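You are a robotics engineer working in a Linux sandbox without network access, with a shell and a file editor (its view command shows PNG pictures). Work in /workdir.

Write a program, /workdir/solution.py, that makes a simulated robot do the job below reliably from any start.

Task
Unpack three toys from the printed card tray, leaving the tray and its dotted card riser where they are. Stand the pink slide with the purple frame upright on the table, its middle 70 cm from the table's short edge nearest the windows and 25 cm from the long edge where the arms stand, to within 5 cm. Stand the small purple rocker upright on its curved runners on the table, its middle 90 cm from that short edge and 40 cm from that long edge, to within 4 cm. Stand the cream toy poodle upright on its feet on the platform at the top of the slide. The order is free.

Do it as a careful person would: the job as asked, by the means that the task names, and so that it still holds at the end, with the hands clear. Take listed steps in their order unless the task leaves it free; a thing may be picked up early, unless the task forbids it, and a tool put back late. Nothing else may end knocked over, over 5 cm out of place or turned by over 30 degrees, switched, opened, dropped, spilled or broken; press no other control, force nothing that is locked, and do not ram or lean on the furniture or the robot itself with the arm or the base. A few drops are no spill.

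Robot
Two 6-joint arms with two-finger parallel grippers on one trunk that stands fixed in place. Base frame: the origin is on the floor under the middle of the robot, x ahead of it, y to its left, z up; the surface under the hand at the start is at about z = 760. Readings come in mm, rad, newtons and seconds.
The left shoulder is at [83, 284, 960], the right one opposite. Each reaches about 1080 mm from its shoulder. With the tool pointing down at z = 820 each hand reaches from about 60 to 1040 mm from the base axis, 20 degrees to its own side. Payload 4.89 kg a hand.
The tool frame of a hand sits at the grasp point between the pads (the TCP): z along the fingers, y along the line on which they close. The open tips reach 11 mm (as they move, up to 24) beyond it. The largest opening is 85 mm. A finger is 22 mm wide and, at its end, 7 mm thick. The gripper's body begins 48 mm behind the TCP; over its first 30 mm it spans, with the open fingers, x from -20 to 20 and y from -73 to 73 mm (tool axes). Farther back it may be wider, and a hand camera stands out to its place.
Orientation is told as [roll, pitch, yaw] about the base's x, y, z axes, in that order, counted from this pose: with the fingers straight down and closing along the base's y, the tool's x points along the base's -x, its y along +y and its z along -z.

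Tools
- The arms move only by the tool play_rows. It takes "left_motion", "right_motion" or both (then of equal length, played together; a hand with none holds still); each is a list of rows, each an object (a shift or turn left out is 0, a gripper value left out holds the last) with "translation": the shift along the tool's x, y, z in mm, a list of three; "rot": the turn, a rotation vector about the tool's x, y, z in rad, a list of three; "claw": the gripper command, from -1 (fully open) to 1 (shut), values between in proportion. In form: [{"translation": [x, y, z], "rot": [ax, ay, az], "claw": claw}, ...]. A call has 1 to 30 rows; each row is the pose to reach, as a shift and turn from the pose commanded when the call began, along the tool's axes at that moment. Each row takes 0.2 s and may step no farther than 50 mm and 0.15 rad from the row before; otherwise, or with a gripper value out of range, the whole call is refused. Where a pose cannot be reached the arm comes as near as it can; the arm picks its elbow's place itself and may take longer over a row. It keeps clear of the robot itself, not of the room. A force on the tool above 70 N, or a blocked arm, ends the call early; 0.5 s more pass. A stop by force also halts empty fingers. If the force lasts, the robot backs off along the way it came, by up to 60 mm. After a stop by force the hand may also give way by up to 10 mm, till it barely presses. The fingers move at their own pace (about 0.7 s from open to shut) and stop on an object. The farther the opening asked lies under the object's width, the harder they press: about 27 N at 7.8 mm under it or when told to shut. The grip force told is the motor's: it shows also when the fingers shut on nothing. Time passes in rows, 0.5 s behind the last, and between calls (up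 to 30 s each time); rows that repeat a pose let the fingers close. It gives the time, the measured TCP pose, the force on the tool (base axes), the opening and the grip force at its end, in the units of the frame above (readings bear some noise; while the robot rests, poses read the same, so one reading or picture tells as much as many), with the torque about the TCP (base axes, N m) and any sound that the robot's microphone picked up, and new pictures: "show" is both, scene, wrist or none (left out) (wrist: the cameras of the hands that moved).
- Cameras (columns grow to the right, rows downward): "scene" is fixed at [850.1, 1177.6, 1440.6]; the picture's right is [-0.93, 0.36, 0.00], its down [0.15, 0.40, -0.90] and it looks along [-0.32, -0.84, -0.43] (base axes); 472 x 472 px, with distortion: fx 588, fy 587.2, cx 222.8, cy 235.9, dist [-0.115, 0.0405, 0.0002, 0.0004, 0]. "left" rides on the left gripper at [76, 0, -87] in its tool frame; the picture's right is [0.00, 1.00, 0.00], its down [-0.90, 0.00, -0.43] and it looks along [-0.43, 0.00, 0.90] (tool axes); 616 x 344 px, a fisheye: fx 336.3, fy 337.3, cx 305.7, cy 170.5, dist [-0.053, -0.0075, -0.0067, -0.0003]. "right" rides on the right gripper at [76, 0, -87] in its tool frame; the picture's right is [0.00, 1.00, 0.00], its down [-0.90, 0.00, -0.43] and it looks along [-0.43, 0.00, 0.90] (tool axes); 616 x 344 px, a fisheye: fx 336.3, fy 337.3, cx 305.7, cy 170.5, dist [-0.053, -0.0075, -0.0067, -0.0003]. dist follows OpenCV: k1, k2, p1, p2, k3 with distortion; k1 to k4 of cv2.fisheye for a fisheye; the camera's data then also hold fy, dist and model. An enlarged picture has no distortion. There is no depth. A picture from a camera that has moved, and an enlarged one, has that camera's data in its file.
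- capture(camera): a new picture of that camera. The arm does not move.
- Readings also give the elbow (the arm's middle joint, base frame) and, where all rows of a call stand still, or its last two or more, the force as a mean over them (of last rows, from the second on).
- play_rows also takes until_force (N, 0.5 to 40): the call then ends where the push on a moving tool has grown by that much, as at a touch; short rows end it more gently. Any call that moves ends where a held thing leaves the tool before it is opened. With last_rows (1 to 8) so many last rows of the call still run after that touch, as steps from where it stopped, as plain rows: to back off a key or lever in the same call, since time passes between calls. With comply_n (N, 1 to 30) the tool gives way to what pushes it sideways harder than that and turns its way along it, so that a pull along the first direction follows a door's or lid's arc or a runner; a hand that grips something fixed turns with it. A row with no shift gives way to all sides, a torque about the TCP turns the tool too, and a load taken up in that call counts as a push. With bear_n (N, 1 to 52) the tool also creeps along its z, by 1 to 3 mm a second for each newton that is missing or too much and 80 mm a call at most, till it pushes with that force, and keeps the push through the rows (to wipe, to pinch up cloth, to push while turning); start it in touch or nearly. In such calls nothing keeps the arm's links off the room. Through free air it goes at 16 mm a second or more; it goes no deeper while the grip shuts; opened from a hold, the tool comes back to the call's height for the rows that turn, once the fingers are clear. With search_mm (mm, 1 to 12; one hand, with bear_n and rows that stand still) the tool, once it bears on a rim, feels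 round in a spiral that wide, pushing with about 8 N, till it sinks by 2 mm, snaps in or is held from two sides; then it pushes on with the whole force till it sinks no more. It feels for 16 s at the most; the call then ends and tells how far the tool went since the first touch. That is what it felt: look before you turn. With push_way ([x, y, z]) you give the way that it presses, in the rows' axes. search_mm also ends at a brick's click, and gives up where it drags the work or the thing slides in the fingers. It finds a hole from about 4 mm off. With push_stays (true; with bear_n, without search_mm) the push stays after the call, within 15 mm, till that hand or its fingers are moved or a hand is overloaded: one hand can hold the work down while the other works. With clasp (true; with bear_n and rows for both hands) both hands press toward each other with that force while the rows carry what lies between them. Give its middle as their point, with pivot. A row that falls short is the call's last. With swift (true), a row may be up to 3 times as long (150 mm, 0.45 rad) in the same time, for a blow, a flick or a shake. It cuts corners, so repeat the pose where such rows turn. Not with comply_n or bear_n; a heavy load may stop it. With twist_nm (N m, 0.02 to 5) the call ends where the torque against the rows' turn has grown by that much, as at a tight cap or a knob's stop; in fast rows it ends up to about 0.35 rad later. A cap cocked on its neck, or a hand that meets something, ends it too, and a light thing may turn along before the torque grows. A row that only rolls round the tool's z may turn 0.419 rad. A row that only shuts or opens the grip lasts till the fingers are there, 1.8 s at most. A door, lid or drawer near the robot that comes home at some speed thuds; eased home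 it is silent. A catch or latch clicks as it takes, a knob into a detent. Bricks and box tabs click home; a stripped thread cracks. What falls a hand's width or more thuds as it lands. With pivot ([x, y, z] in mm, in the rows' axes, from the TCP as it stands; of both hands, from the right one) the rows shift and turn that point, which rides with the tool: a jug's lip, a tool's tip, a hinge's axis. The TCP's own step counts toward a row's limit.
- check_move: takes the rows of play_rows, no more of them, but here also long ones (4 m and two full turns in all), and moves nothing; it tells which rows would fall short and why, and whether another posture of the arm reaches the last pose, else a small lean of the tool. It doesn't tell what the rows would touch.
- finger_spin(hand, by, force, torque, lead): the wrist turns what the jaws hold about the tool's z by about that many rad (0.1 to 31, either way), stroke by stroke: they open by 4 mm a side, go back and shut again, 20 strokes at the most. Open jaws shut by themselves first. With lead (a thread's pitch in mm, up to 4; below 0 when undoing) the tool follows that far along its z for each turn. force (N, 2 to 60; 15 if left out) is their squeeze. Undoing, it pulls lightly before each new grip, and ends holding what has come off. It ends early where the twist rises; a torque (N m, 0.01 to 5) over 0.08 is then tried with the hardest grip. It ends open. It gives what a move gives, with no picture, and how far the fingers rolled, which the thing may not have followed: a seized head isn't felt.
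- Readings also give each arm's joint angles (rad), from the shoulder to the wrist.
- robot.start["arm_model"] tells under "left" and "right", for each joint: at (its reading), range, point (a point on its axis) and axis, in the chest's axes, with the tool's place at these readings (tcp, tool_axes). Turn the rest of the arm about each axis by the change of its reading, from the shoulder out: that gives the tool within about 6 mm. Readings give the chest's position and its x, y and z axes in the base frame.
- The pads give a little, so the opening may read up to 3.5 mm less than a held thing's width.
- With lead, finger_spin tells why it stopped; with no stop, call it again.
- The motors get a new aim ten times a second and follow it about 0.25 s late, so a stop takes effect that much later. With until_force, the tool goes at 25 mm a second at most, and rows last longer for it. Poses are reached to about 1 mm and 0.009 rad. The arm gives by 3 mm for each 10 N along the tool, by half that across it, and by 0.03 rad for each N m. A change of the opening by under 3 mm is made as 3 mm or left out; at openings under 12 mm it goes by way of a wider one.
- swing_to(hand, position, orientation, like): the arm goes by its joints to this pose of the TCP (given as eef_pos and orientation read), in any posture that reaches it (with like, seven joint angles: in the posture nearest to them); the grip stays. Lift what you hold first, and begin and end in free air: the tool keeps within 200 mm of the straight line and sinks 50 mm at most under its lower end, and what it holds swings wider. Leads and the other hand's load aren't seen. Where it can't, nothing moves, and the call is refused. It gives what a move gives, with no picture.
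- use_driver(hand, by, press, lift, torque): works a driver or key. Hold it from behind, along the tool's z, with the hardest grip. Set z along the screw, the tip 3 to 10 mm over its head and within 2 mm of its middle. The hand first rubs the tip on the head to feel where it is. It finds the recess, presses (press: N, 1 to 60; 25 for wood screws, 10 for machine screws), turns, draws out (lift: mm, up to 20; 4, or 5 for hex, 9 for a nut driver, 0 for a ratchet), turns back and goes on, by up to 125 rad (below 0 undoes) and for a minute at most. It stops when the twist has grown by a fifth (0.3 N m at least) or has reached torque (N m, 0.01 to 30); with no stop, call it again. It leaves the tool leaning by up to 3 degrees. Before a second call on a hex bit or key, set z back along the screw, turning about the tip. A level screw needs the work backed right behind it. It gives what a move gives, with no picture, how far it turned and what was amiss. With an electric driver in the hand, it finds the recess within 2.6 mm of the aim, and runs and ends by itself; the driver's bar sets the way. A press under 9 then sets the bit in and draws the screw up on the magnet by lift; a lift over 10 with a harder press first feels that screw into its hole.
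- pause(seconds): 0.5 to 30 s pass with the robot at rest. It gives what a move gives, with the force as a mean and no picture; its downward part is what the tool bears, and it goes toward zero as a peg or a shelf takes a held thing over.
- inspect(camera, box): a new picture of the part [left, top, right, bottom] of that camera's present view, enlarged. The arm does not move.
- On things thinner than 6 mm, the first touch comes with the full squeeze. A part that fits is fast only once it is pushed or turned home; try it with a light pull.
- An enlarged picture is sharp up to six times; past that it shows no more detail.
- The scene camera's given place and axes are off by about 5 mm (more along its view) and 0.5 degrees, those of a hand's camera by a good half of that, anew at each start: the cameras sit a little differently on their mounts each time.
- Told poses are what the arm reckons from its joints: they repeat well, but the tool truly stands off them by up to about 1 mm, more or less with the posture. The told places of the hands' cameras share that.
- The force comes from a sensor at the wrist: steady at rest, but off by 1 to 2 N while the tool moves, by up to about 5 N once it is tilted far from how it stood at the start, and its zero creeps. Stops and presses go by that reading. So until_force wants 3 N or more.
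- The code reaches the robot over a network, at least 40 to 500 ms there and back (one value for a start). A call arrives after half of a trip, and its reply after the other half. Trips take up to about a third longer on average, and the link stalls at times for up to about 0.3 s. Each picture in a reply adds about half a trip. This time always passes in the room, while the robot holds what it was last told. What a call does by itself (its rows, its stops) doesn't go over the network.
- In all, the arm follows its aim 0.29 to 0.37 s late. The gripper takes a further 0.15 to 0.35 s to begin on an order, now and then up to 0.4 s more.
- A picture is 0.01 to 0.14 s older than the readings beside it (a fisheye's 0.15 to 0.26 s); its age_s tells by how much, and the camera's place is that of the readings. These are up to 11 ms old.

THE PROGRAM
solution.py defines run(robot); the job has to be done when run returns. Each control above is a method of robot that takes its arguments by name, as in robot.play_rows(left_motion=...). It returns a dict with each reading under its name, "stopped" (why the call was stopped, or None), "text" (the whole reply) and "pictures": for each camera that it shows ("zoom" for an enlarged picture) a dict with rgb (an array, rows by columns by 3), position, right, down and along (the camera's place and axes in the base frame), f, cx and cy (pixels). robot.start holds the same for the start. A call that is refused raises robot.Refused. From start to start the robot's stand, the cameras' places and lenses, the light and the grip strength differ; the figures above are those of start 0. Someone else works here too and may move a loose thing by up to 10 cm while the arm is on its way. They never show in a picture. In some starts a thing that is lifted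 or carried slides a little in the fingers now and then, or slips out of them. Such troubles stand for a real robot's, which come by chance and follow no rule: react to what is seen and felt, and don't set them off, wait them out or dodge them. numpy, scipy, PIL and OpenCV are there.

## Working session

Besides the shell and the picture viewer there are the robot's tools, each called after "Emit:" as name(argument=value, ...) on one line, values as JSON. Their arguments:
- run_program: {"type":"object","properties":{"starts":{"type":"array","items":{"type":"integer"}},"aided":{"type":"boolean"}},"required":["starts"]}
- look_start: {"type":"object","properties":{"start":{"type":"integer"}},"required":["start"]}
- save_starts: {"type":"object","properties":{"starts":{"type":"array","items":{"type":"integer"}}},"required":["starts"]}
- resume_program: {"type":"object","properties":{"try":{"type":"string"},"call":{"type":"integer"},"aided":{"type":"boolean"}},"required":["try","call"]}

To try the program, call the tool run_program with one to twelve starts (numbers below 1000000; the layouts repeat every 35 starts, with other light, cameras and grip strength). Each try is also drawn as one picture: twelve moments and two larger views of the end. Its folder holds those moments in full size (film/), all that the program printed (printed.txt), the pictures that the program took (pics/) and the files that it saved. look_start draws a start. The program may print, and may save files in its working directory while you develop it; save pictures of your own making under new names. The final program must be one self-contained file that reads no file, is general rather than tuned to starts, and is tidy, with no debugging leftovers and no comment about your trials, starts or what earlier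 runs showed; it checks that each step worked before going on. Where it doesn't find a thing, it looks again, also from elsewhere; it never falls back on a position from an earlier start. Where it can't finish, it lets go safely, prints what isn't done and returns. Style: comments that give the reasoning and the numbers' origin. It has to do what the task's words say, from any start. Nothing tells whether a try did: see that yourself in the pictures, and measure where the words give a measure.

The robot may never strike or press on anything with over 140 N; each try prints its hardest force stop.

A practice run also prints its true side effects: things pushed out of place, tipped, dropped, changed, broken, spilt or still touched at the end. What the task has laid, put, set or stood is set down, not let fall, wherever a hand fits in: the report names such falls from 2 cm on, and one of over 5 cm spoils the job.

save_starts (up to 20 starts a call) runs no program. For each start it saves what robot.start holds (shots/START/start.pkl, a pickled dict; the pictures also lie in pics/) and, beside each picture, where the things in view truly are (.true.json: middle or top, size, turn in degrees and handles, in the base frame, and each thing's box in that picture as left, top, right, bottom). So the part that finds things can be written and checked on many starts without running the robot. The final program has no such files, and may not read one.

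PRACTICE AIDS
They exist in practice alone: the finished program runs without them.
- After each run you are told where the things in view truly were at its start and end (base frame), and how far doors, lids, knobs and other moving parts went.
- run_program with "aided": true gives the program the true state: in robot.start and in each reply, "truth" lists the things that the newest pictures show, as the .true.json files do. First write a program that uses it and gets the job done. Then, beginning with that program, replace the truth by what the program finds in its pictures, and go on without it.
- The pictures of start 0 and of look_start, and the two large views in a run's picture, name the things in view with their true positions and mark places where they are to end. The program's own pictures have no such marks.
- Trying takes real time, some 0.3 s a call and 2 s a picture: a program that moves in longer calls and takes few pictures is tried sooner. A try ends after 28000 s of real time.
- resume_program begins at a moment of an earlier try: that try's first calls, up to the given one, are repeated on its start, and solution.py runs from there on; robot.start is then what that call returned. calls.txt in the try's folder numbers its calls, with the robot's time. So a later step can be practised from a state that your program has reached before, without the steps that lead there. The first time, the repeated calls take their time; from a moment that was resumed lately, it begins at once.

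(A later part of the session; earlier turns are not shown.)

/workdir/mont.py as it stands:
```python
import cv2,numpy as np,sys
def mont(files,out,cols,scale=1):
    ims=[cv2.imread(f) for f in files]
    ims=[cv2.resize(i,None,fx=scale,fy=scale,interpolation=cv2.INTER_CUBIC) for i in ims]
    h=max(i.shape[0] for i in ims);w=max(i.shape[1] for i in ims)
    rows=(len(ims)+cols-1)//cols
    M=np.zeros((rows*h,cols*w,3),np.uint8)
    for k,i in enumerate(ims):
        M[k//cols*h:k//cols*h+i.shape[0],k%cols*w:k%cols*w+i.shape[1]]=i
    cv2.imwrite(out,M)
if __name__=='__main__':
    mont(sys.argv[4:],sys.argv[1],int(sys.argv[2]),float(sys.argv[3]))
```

View /tmp/m1.png

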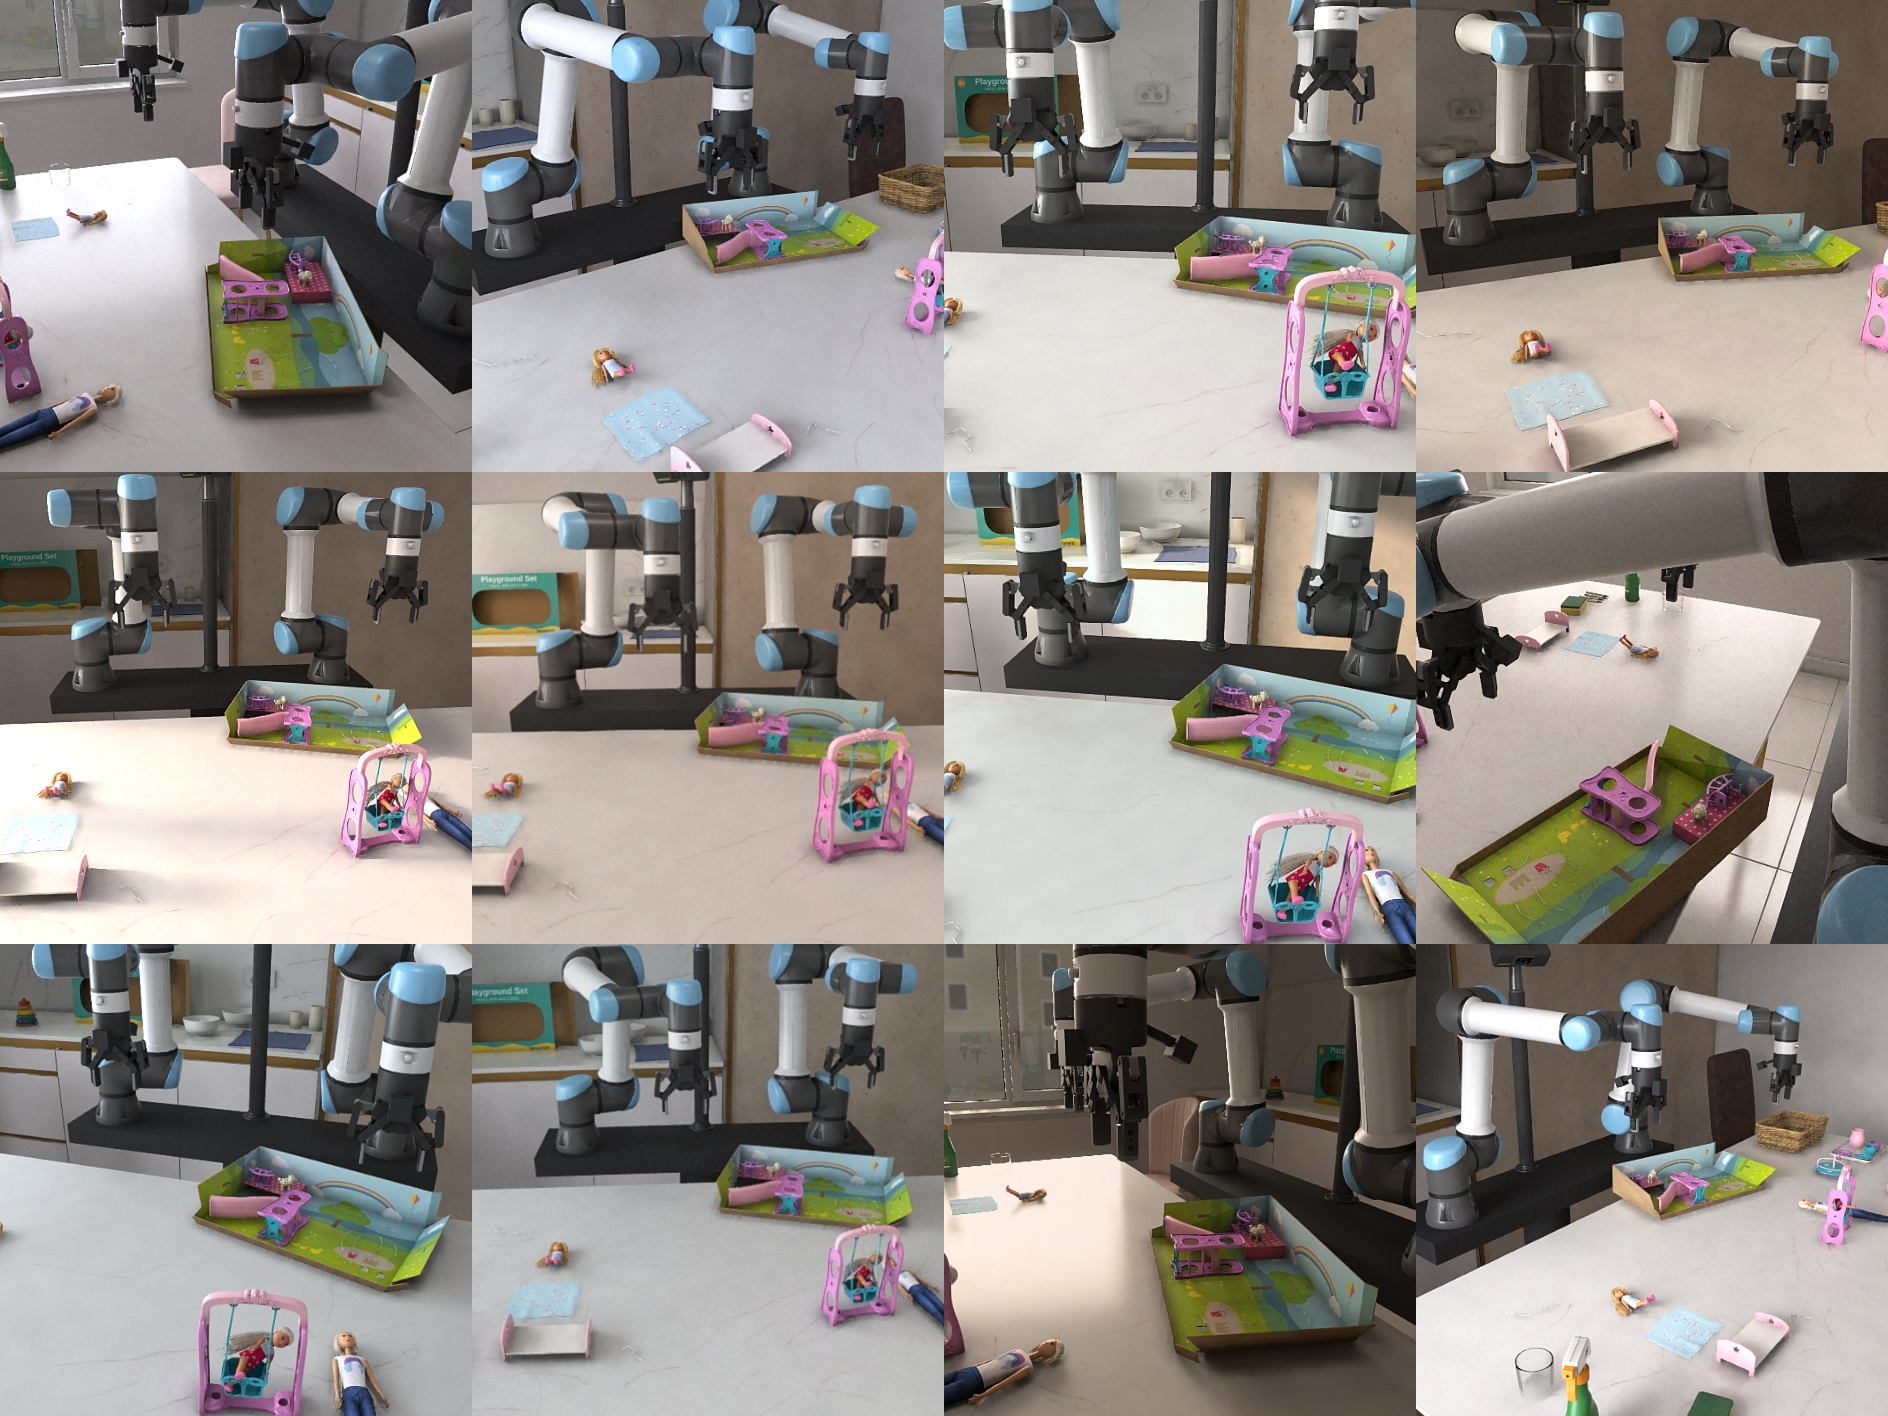

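```bash
mkdir -p /workdir/dev; cd /workdir; cat > dev/base.py <<'E'
import numpy as np, cv2, pickle, time
from scipy.spatial.transform import Rotation as Rot
R0=np.diag([-1.,1.,-1.])
def unit(v):
    v=np.asarray(v,float); return v/np.linalg.norm(v)
def rpy2R(o): return Rot.from_euler('xyz',o).as_matrix()@R0
def R2rpy(R): return Rot.from_matrix(R@R0).as_euler('xyz')
def rv(v): return Rot.from_rotvec(v).as_matrix()
def logR(R): return Rot.from_matrix(R).as_rotvec()
CAM_P=np.array([76.,0,-87]); CAM_R=np.array([[0,1,0],[-.902,0,-.4316],[-.4316,0,.902]]).T
def look_pose(eye,target,down):
    a=unit(np.array(target,float)-eye); d=np.array(down,float); d=unit(d-a*(d@a)); r=np.cross(d,a)
    R=np.stack([r,d,a],1)@CAM_R.T
    R=Rot.from_matrix(R).as_matrix()
    return np.array(eye,float)-R@CAM_P,R
class Bot:
    def __init__(s,robot):
        s.r=robot; s.last=robot.start; s.n=0
    def pose(s,h): return np.array(s.last[h+'_eef_pos'],float),rpy2R(s.last[h+'_orientation'])
    def go(s,h,p,R,claw=None,step=45,turn=.14,hold=1,**kw):
        while True:
            p0,Ra=s.pose(h)
            t=Ra.T@(np.array(p,float)-p0); w=logR(Ra.T@R)
            n=max(1,int(np.ceil(max(np.linalg.norm(t)/step,np.linalg.norm(w)/turn))))
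            rows=[{'translation':list(t*k/n),'rot':list(w*k/n)} for k in range(1,n+1)]
            rows+= [dict(rows[-1]) for _ in range(hold)]
            if claw is not None:
                for r in rows: r['claw']=claw
            s.last=s.r.play_rows(**{h+'_motion':rows[:30]},**kw)
            if s.last['stopped']: print('stopped',s.last['stopped'])
            if len(rows)<=30 or s.last['stopped']: return s.last
    def zoom(s,h,box):
        return s.r.inspect(camera=h,box=[int(b) for b in box])['pictures']['zoom']
def project(pic,P):
    P=np.atleast_2d(P)-pic['position']
    x,y,z=P@pic['right'],P@pic['down'],P@pic['along']
    f=pic['f'];fy=pic.get('fy',f)
    if pic.get('model')=='fisheye':
        r=np.hypot(x,y);th=np.arctan2(r,z);k=pic['dist'];t2=th*th
        d=th*(1+t2*(k[0]+t2*(k[1]+t2*(k[2]+t2*k[3]))))/np.maximum(r,1e-9)
        return np.stack([f*x*d+pic['cx'],fy*y*d+pic['cy']],1)
    x=x/z;y=y/z
    if pic.get('model')=='radial':
        k=pic['dist'];r2=x*x+y*y;d=1+r2*(k[0]+r2*(k[1]+r2*k[4]))
        x,y=x*d+2*k[2]*x*y+k[3]*(r2+2*x*x),y*d+k[2]*(r2+2*y*y)+2*k[3]*x*y
    return np.stack([f*x+pic['cx'],fy*y+pic['cy']],1)
E
cat > dev/ex1.py <<'E'
def run(robot):
    b=Bot(robot); out=[]
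    def shot(name,targets):
        r=robot.capture(camera='left'); pic=r['pictures']['left']; out.append((name,pic))
        for tn,t,rad in targets:
            u=project(pic,np.array(t,float))[0]; d=np.linalg.norm(np.array(t)-pic['position']); w=rad/d*pic['f']
            box=[max(0,u[0]-w),max(0,u[1]-w),min(615,u[0]+w),min(343,u[1]+w)]
            try:
                z=b.zoom('left',box); out.append((name+'_'+tn,z)); print(name,tn,box,{k:(v if k!='rgb' else v.shape) for k,v in z.items()})
            except robot.Refused as e: print(e)
    T=[('slide',[388,148,794],125),('rocker',[260,120,809],55),('poodle',[278,186,811],40)]
    c=np.array([330,150,800.])
    for name,eye,down in [('top',[330,150,1100],[1,0,0]),('a',[330,330,1050],[0,1,0]),('b',[520,150,1050],[1,0,0]),('c',[330,-10,1080],[1,0,0])]:
        eye=np.array(eye,float)
        tgt=c.copy()
        p,R=look_pose(eye,tgt,down)
        print(name,p,R2rpy(R))
        r=b.go('left',p,R); print(r['text'])
        shot(name,T)
    pickle.dump(out,open('views.pkl','wb'))
E
cat dev/base.py dev/ex1.py > solution.py
```

```text
(no output)
```

Emit:
run_program(starts=[0], aided=true)

```text
start 0: the program ran to its end; ended at 15 s after 20 calls; force stops 0; side effects: none; picture: runs/003_start0/film.png
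truly, at the start (base frame, mm): toy rocker middle [260.0, 120.0, 809.0], turned 72.0 degrees; marble table centre top [680.0, 110.0, 760.0], turned 90.0 degrees; toy slide middle [388.0, 148.0, 794.0], turned 72.0 degrees; marble table window end top [600.0, -430.0, 760.0], turned 90.0 degrees; toy poodle middle [278.0, 186.0, 811.0], turned -80.0 degrees; slide platform top [390.0, 211.0, 794.0], turned 72.0 degrees; cut plastic tie middle [429.0, 374.0, 765.0], turned 90.0 degrees; cut plastic tie middle [418.0, 347.0, 765.0], turned 90.0 degrees; cut plastic tie middle [423.0, 409.0, 765.0], turned 90.0 degrees; tray side flap middle [450.0, 500.0, 792.0], turned to 41.0 degrees (shut 0.0, open 85.0); cut plastic tie middle [443.0, 440.0, 765.0], turned 90.0 degrees; tray front tab middle [573.0, 452.0, 774.0], turned to 38.0 degrees (shut 0.0, open 85.0); tray front flap middle [513.0, 219.0, 771.0], turned to 14.0 degrees (shut 0.0, open 85.0); cut plastic tie middle [349.0, 420.0, 765.0], turned 90.0 degrees; printed card tray middle [377.0, 253.0, 808.0], turned 72.0 degrees; tray corner tab middle [314.0, 524.0, 817.0], turned to 30.0 degrees (shut 0.0, open 85.0)
truly, at the end (base frame, mm): toy rocker middle [260.0, 120.0, 809.0], turned 72.0 degrees; marble table centre top [680.0, 110.0, 760.0], turned 90.0 degrees; toy slide middle [388.0, 148.0, 794.0], turned 72.0 degrees; marble table window end top [600.0, -430.0, 760.0], turned 90.0 degrees; toy poodle middle [278.0, 186.0, 811.0], turned -80.0 degrees; slide platform top [390.0, 211.0, 794.0], turned 72.0 degrees; dotted card riser middle [256.0, 153.0, 777.0], turned 72.0 degrees; printed card tray middle [377.0, 253.0, 808.0], turned 72.0 degrees; tray front flap middle [513.0, 219.0, 771.0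], turned to 14.0 degrees (shut 0.0, open 85.0); cut plastic tie middle [418.0, 347.0, 765.0], turned 90.0 degrees; cut plastic tie middle [429.0, 374.0, 765.0], turned 90.0 degrees; cut plastic tie middle [423.0, 409.0, 765.0], turned 90.0 degrees; cut plastic tie middle [443.0, 440.0, 765.0], turned 90.0 degrees
truly, parts that move: tray side flap turns from 0 (shut) to 85 (open) degrees: 41 at the start, 41 to 41 on the way, 41 at the end; tray front tab turns from 0 (shut) to 85 (open) degrees: 38 at the start, 38 to 38 on the way, 38 at the end; tray front flap turns from 0 (shut) to 85 (open) degrees: 14 at the start, 14 to 14 on the way, 14 at the end; tray corner tab turns from 0 (shut) to 85 (open) degrees: 30 at the start, 30 to 30 on the way, 30 at the end
b poodle [np.float64(302.36843764885276), np.float64(84.51417683693622), np.float64(381.0249336425674), np.float64(163.17067283065086)] {'position': array([ 520.3,  149.3, 1049.5]), 'right': array([ 9.e-04,  1.e+00, -3.e-04]), 'down': array([ 0.7934, -0.0009, -0.6088]), 'along': array([-6.088e-01,  3.000e-04, -7.934e-01]), 'f': 2297.9, 'cx': 51.2, 'cy': 642.0, 'age_s': 0.201, 'rgb': (616, 616, 3)}
c [361.00462064  45.21140016 983.38004972] [0.56467095 0.38413331 0.23308384]
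clock: 13.8
left_eef_pos: [396.7, 77.0, 970.3]
left_orientation: [0.448, 0.605, 0.23]
left_wrist_force: [1.0, 0.1, -2.4]
left_torque: [0.13, 0.31, -0.01]
left_width: 85.2
left_grip_force: 0.1
left_joint angles: [0.503, 0.435, 0.0, 1.473, 1.169, 1.552, 0.581]
left_elbow: [212.9, 328.0, 1346.0]
left hand out of reach, approached as far as the arm can: row 5 (row 5: the arm would meet the other arm; short by 22.0 mm and 0.122 rad)
right_eef_pos: [547.0, -123.4, 1132.0]
right_orientation: [0.0, 0.0, -0.002]
right_wrist_force: [0.1, -0.2, 0.1]
right_torque: [0.03, 0.02, 0.0]
right_width: 85.2
right_grip_force: 0.1
right_joint angles: [0.309, 0.147, 0.0, 1.44, 1.587, 1.571, 0.311]
right_elbow: [117.1, -394.0, 1379.9]
left joints allow a turn about the tool's z of: [3.491, -2.443]
chest position: [0.0, -0.1, 960.0]
chest axes: [[1.0, 0.0, 0.0], [0.0, 1.0, 0.0], [0.0, 0.0, 1.0]]
c slide [np.float64(172.94280091032303), np.float64(99.16077455218888), np.float64(447.73990764139216), 343] {'position': array([ 388.3,   35.3, 1078.4]), 'right': array([0.0361, 0.9341, 0.3552]), 'down': array([ 0.9798,  0.0368, -0.1963]), 'along': array([-0.1965,  0.355 , -0.9139]), 'f': 619.7, 'cx': 297.7, 'cy': 186.2, 'age_s': 0.2, 'rgb': (616, 616, 3)}
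c rocker [np.float64(222.88339554881603), np.float64(34.54389072050956), np.float64(342.1519779612175), np.float64(153.81247313291104)] {'position': array([ 388.4,   35.3, 1078.4]), 'right': array([0.0361, 0.9342, 0.355 ]), 'down': array([ 0.9798,  0.0369, -0.1965]), 'along': array([-0.1968,  0.355 , -0.9139]), 'f': 1568.6, 'cx': 431.1, 'cy': 697.1, 'age_s': 0.183, 'rgb': (616, 616, 3)}
c poodle [np.float64(307.7087989350816), np.float64(77.24340855466286), np.float64(390.1931714648105), np.float64(159.72778108439178)] {'position': array([ 388.4,   35.3, 1078.4]), 'right': array([0.0361, 0.9342, 0.355 ]), 'down': array([ 0.9798,  0.0369, -0.1966]), 'along': array([-0.1969,  0.355 , -0.9139]), 'f': 2297.9, 'cx': -1.7, 'cy': 684.1, 'age_s': 0.18, 'rgb': (616, 616, 3)}
```

```bash
cd /workdir; ls runs/003_start0 runs/003_start0/pics | head -70; cat runs/003_start0/calls.txt | head -8; grep -v "_" runs/003_start0/printed.txt | cut -c1-400 | head -30; python3 - <<'E'
import pickle,cv2,glob
v=pickle.load(open(glob.glob('runs/003_start0/**/views.pkl',recursive=True)[0],'rb'))
import os; os.makedirs('/tmp/v',exist_ok=True)
for n,p in v: cv2.imwrite(f'/tmp/v/{n}.png',p['rgb'][...,::-1])
E
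cd /tmp/v; python3 /workdir/mont.py /tmp/m1.png 2 1.5 top.png a.png b.png c.png;  python3 /workdir/mont.py /tmp/m2.png 3 1 {top,a}_{slide,rocker,poodle}.png; python3 /workdir/mont.py /tmp/m3.png 3 1 {b,c}_{slide,rocker,poodle}.png
```

```text
runs/003_start0:
calls.txt
film
film.png
pics
printed.txt
solution.py
views.pkl

runs/003_start0/pics:
000_left.json
000_left.png
000_right.json
000_right.png
000_scene.json
000_scene.png
002_left.json
002_left.png
003_zoom.json
003_zoom.png
004_zoom.json
004_zoom.png
005_zoom.json
005_zoom.png
008_left.json
008_left.png
009_zoom.json
009_zoom.png
010_zoom.json
010_zoom.png
011_zoom.json
011_zoom.png
013_left.json
013_left.png
014_zoom.json
014_zoom.png
015_zoom.json
015_zoom.png
017_zoom.json
017_zoom.png
019_left.json
019_left.png
020_zoom.json
020_zoom.png
021_zoom.json
021_zoom.png
022_zoom.json
022_zoom.png
1 2.2 s play_rows
2 2.3 s capture
3 2.6 s inspect
4 2.8 s inspect
5 3.1 s inspect
6 6.6 s play_rows
7 6.7 s capture
8 7.0 s inspect
top [361.00462064 150.         988.71786532] [0.         0.44629383 0.        ]
clock: 2.2
left joints allow a turn about the tool's z of: [3.316, -2.793]
chest position: [0.0, -0.1, 960.0]
chest axes: [[1.0, 0.0, 0.0], [0.0, 1.0, 0.0], [0.0, 0.0, 1.0]]
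a [330.         290.1386372  941.57457975] [5.55111512e-16 1.07031688e+00 1.57079633e+00]
clock: 6.6
left joints allow a turn about the tool's z of: [3.491, -2.618]
chest position: [0.0, -0.1, 960.0]
chest axes: [[1.0, 0.0, 0.0], [0.0, 1.0, 0.0], [0.0, 0.0, 1.0]]
b [477.34974913 150.         942.64099432] [-2.08866473e-17  1.09616428e+00 -1.48302127e-16]
clock: 11.0
left joints allow a turn about the tool's z of: [3.142, -2.967]
chest position: [0.0, -0.1, 960.0]
chest axes: [[1.0, -0.0001, 0.0], [0.0001, 1.0, 0.0], [0.0, 0.0, 1.0]]
c [361.00462064  45.21140016 983.38004972] [0.56467095 0.38413331 0.23308384]
clock: 13.8
left hand out of reach, approached as far as the arm can: row 5 (row 5: the arm would meet the other arm; short by 22.0 mm and 0.122 rad)
left joints allow a turn about the tool's z of: [3.491, -2.443]
chest position: [0.0, -0.1, 960.0]
chest axes: [[1.0, 0.0, 0.0], [0.0, 1.0, 0.0], [0.0, 0.0, 1.0]]
```

View /tmp/m1.png

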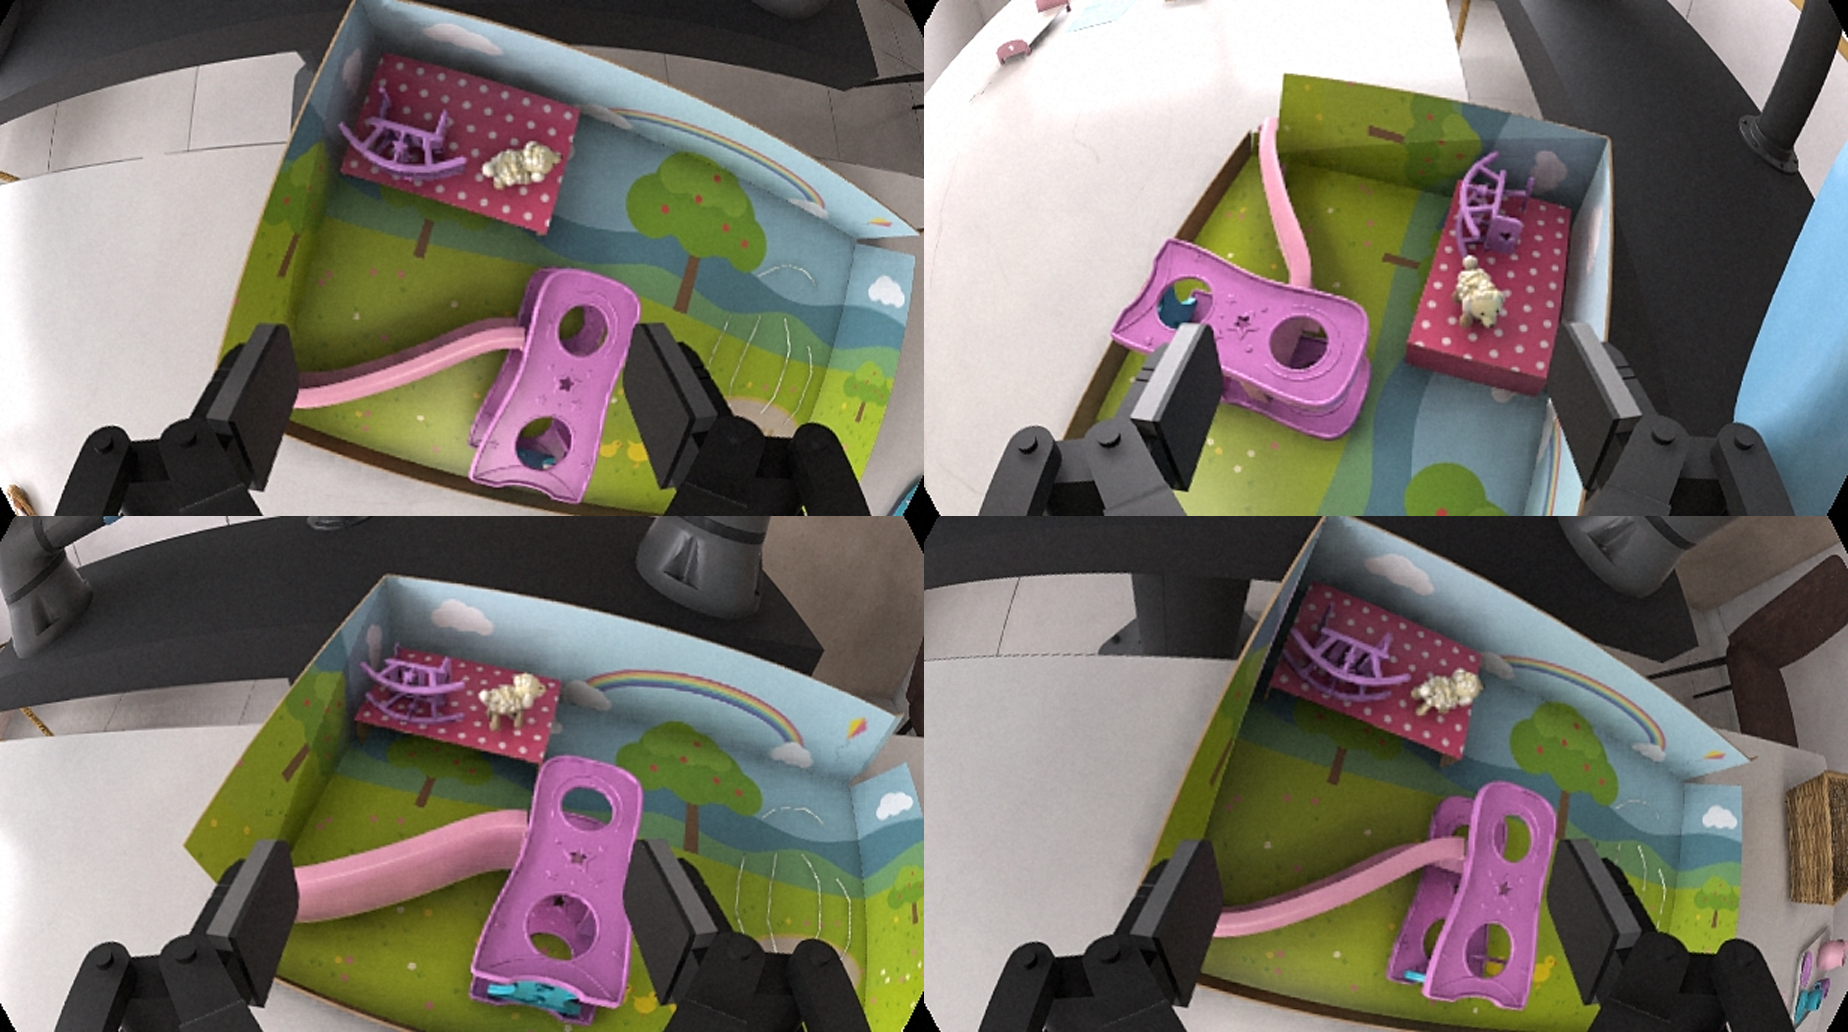

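View /tmp/m2.png

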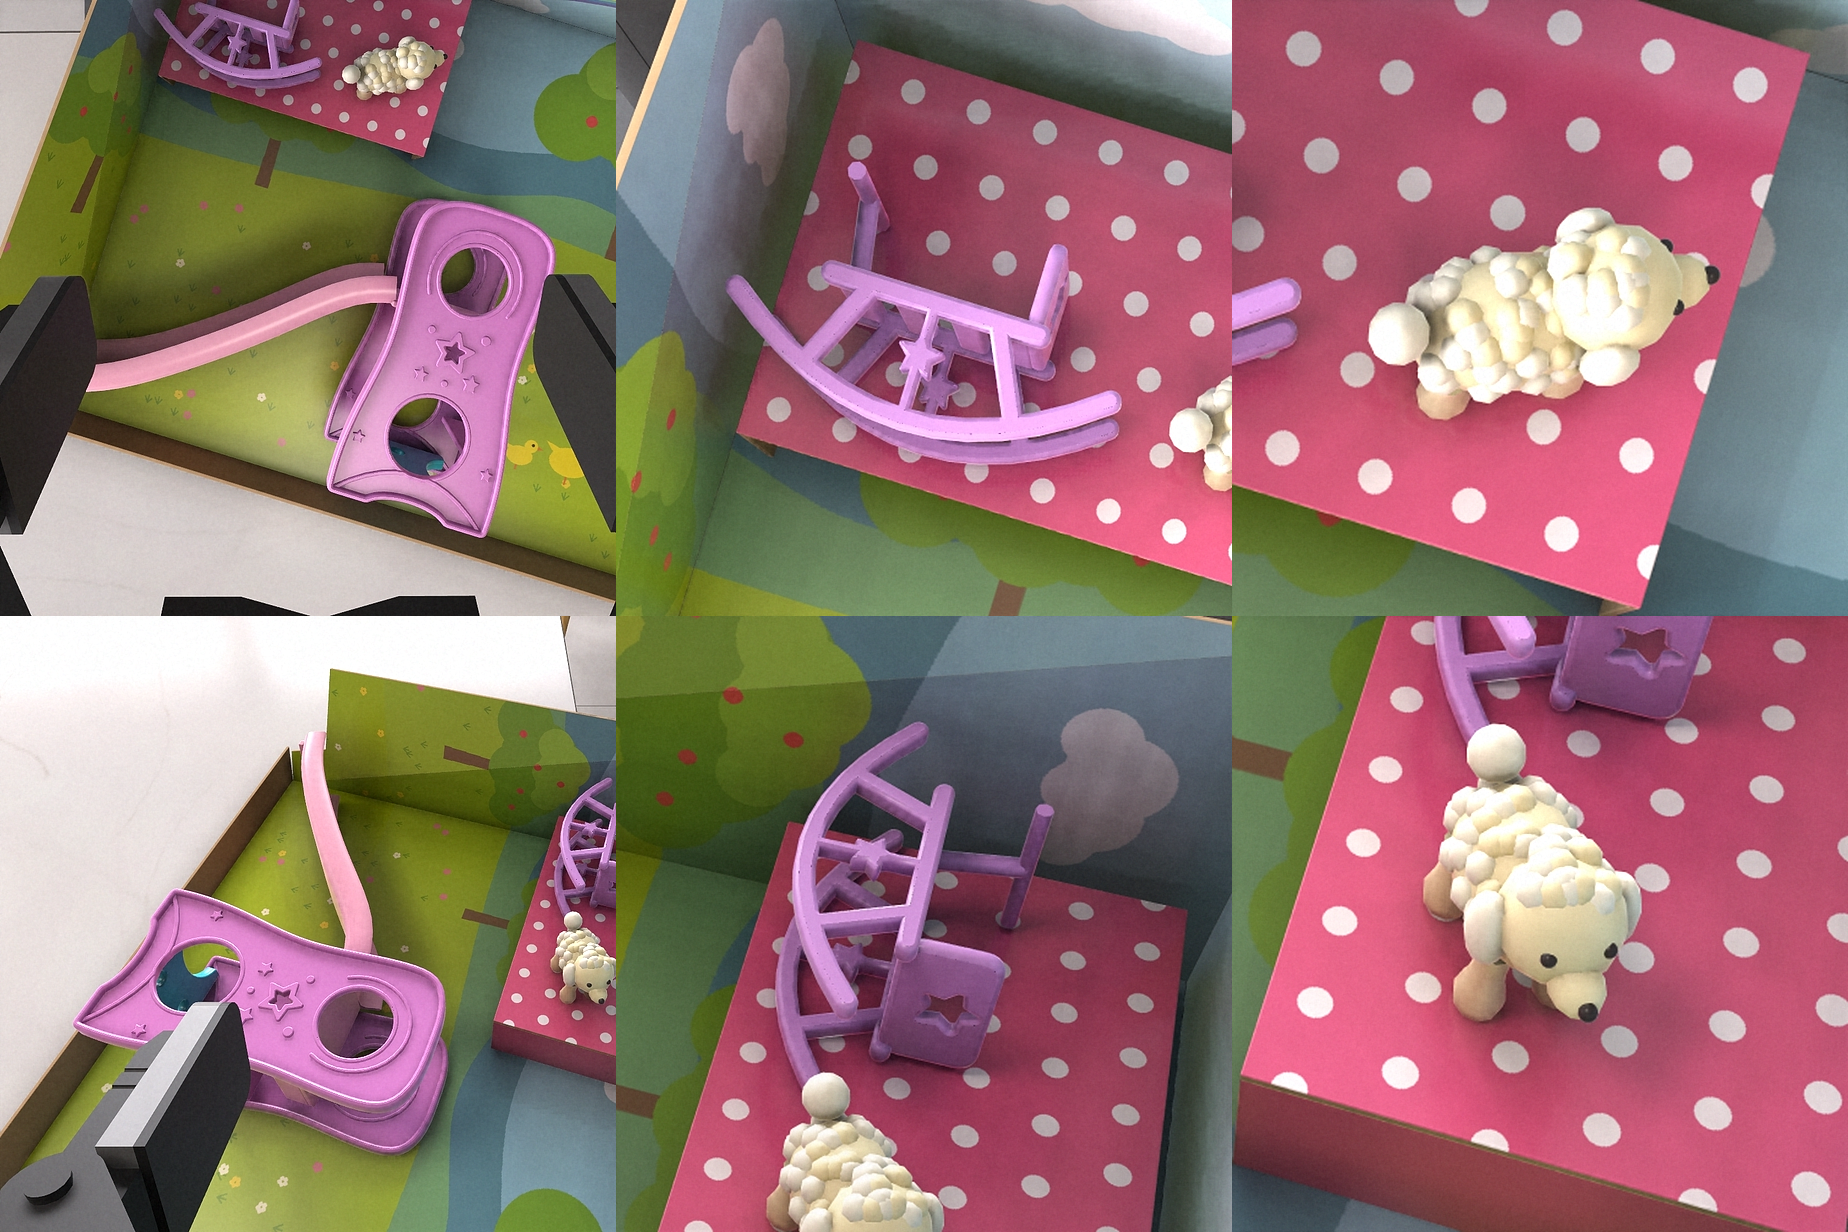

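View /tmp/m3.png

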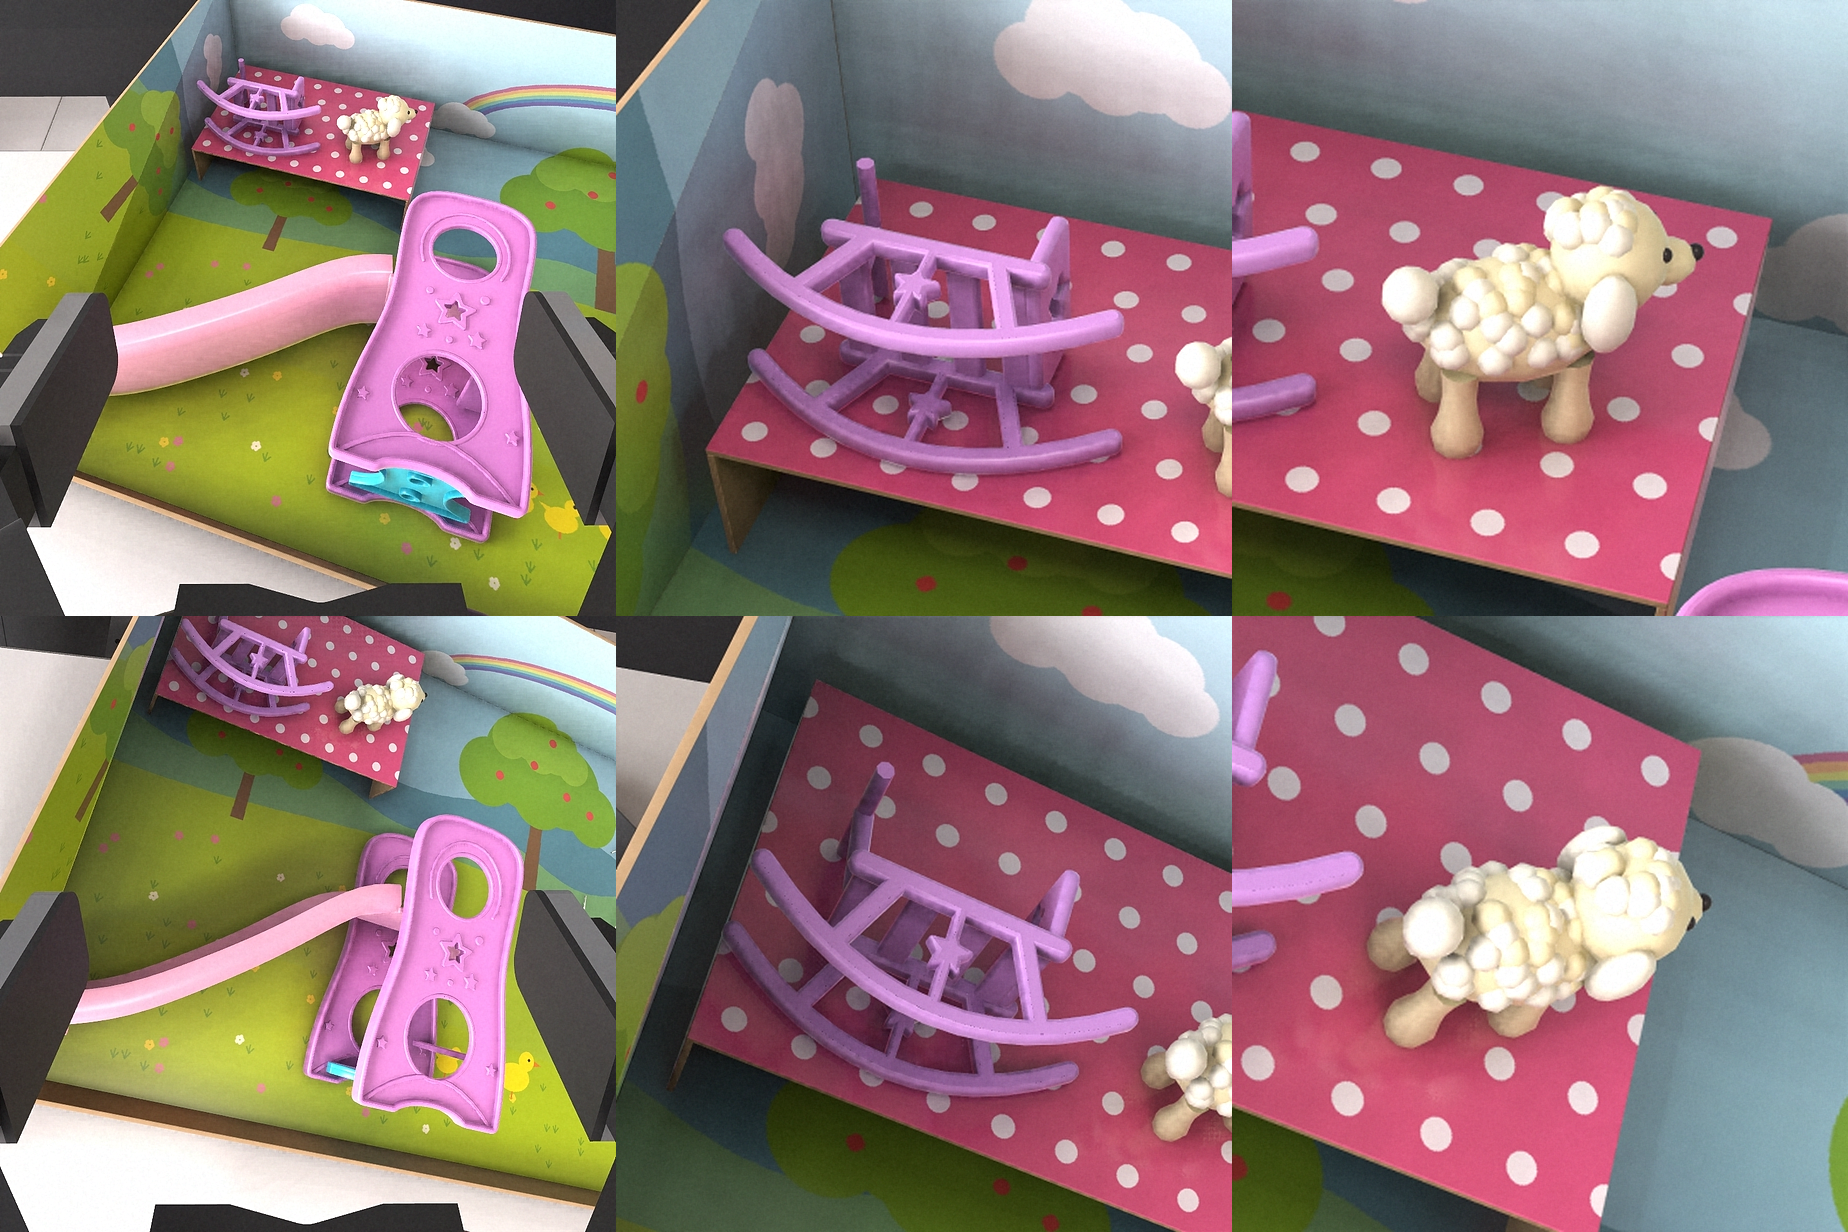

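```bash
cd /workdir
cat > dev/rect.py <<'E'
import sys; sys.path.insert(0,'/workdir/dev')
from base import *
def rectify(pic,O,A,B,ar,br,s=6,grid=10):
    a=np.arange(ar[0],ar[1],1/s); b=np.arange(br[1],br[0],-1/s)
    aa,bb=np.meshgrid(a,b)
    P=np.array(O,float)+aa.reshape(-1,1)*np.array(A,float)+bb.reshape(-1,1)*np.array(B,float)
    u=project(pic,P).astype(np.float32).reshape(len(b),len(a),2)
    im=cv2.remap(pic['rgb'][...,::-1].copy(),u[...,0],u[...,1],cv2.INTER_CUBIC)
    if grid:
        o=im.copy()
        for x in range(int(np.ceil(ar[0]/grid))*grid,int(ar[1]),grid):
            c=int(round((x-ar[0])*s)); cv2.line(o,(c,0),(c,len(b)),(0,0,0),1)
        for y in range(int(np.ceil(br[0]/grid))*grid,int(br[1]),grid):
            c=int(round((br[1]-y)*s)); cv2.line(o,(0,c),(len(a),c),(0,0,0),1)
        im=cv2.addWeighted(im,.65,o,.35,0)
        for x in range(int(np.ceil(ar[0]/grid))*grid,int(ar[1]),grid):
            c=int(round((x-ar[0])*s)); cv2.putText(im,str(x),(c+1,12),0,.38,(0,255,255),1)
        for y in range(int(np.ceil(br[0]/grid))*grid,int(br[1]),grid):
            c=int(round((br[1]-y)*s)); cv2.putText(im,str(y),(0,c-2),0,.38,(0,255,255),1)
    return im
E
python3 - <<'E'
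import sys; sys.path.insert(0,'/workdir/dev')
from rect import *
v=dict(pickle.load(open('runs/003_start0/views.pkl','rb')))
X=np.array([np.cos(np.radians(72)),np.sin(np.radians(72)),0]);Z=np.array([-X[1],X[0],0])
O=np.array([388,148,825.])-69*Z
a=rectify(v['top_slide'],O,X,Z,(-110,110),(-10,150),4)
b=rectify(v['b_slide'],O,X,Z,(-110,110),(-10,150),4)
cv2.imwrite('/tmp/m1.png',np.hstack([a,b]))
E
```

```text
(no output)
```

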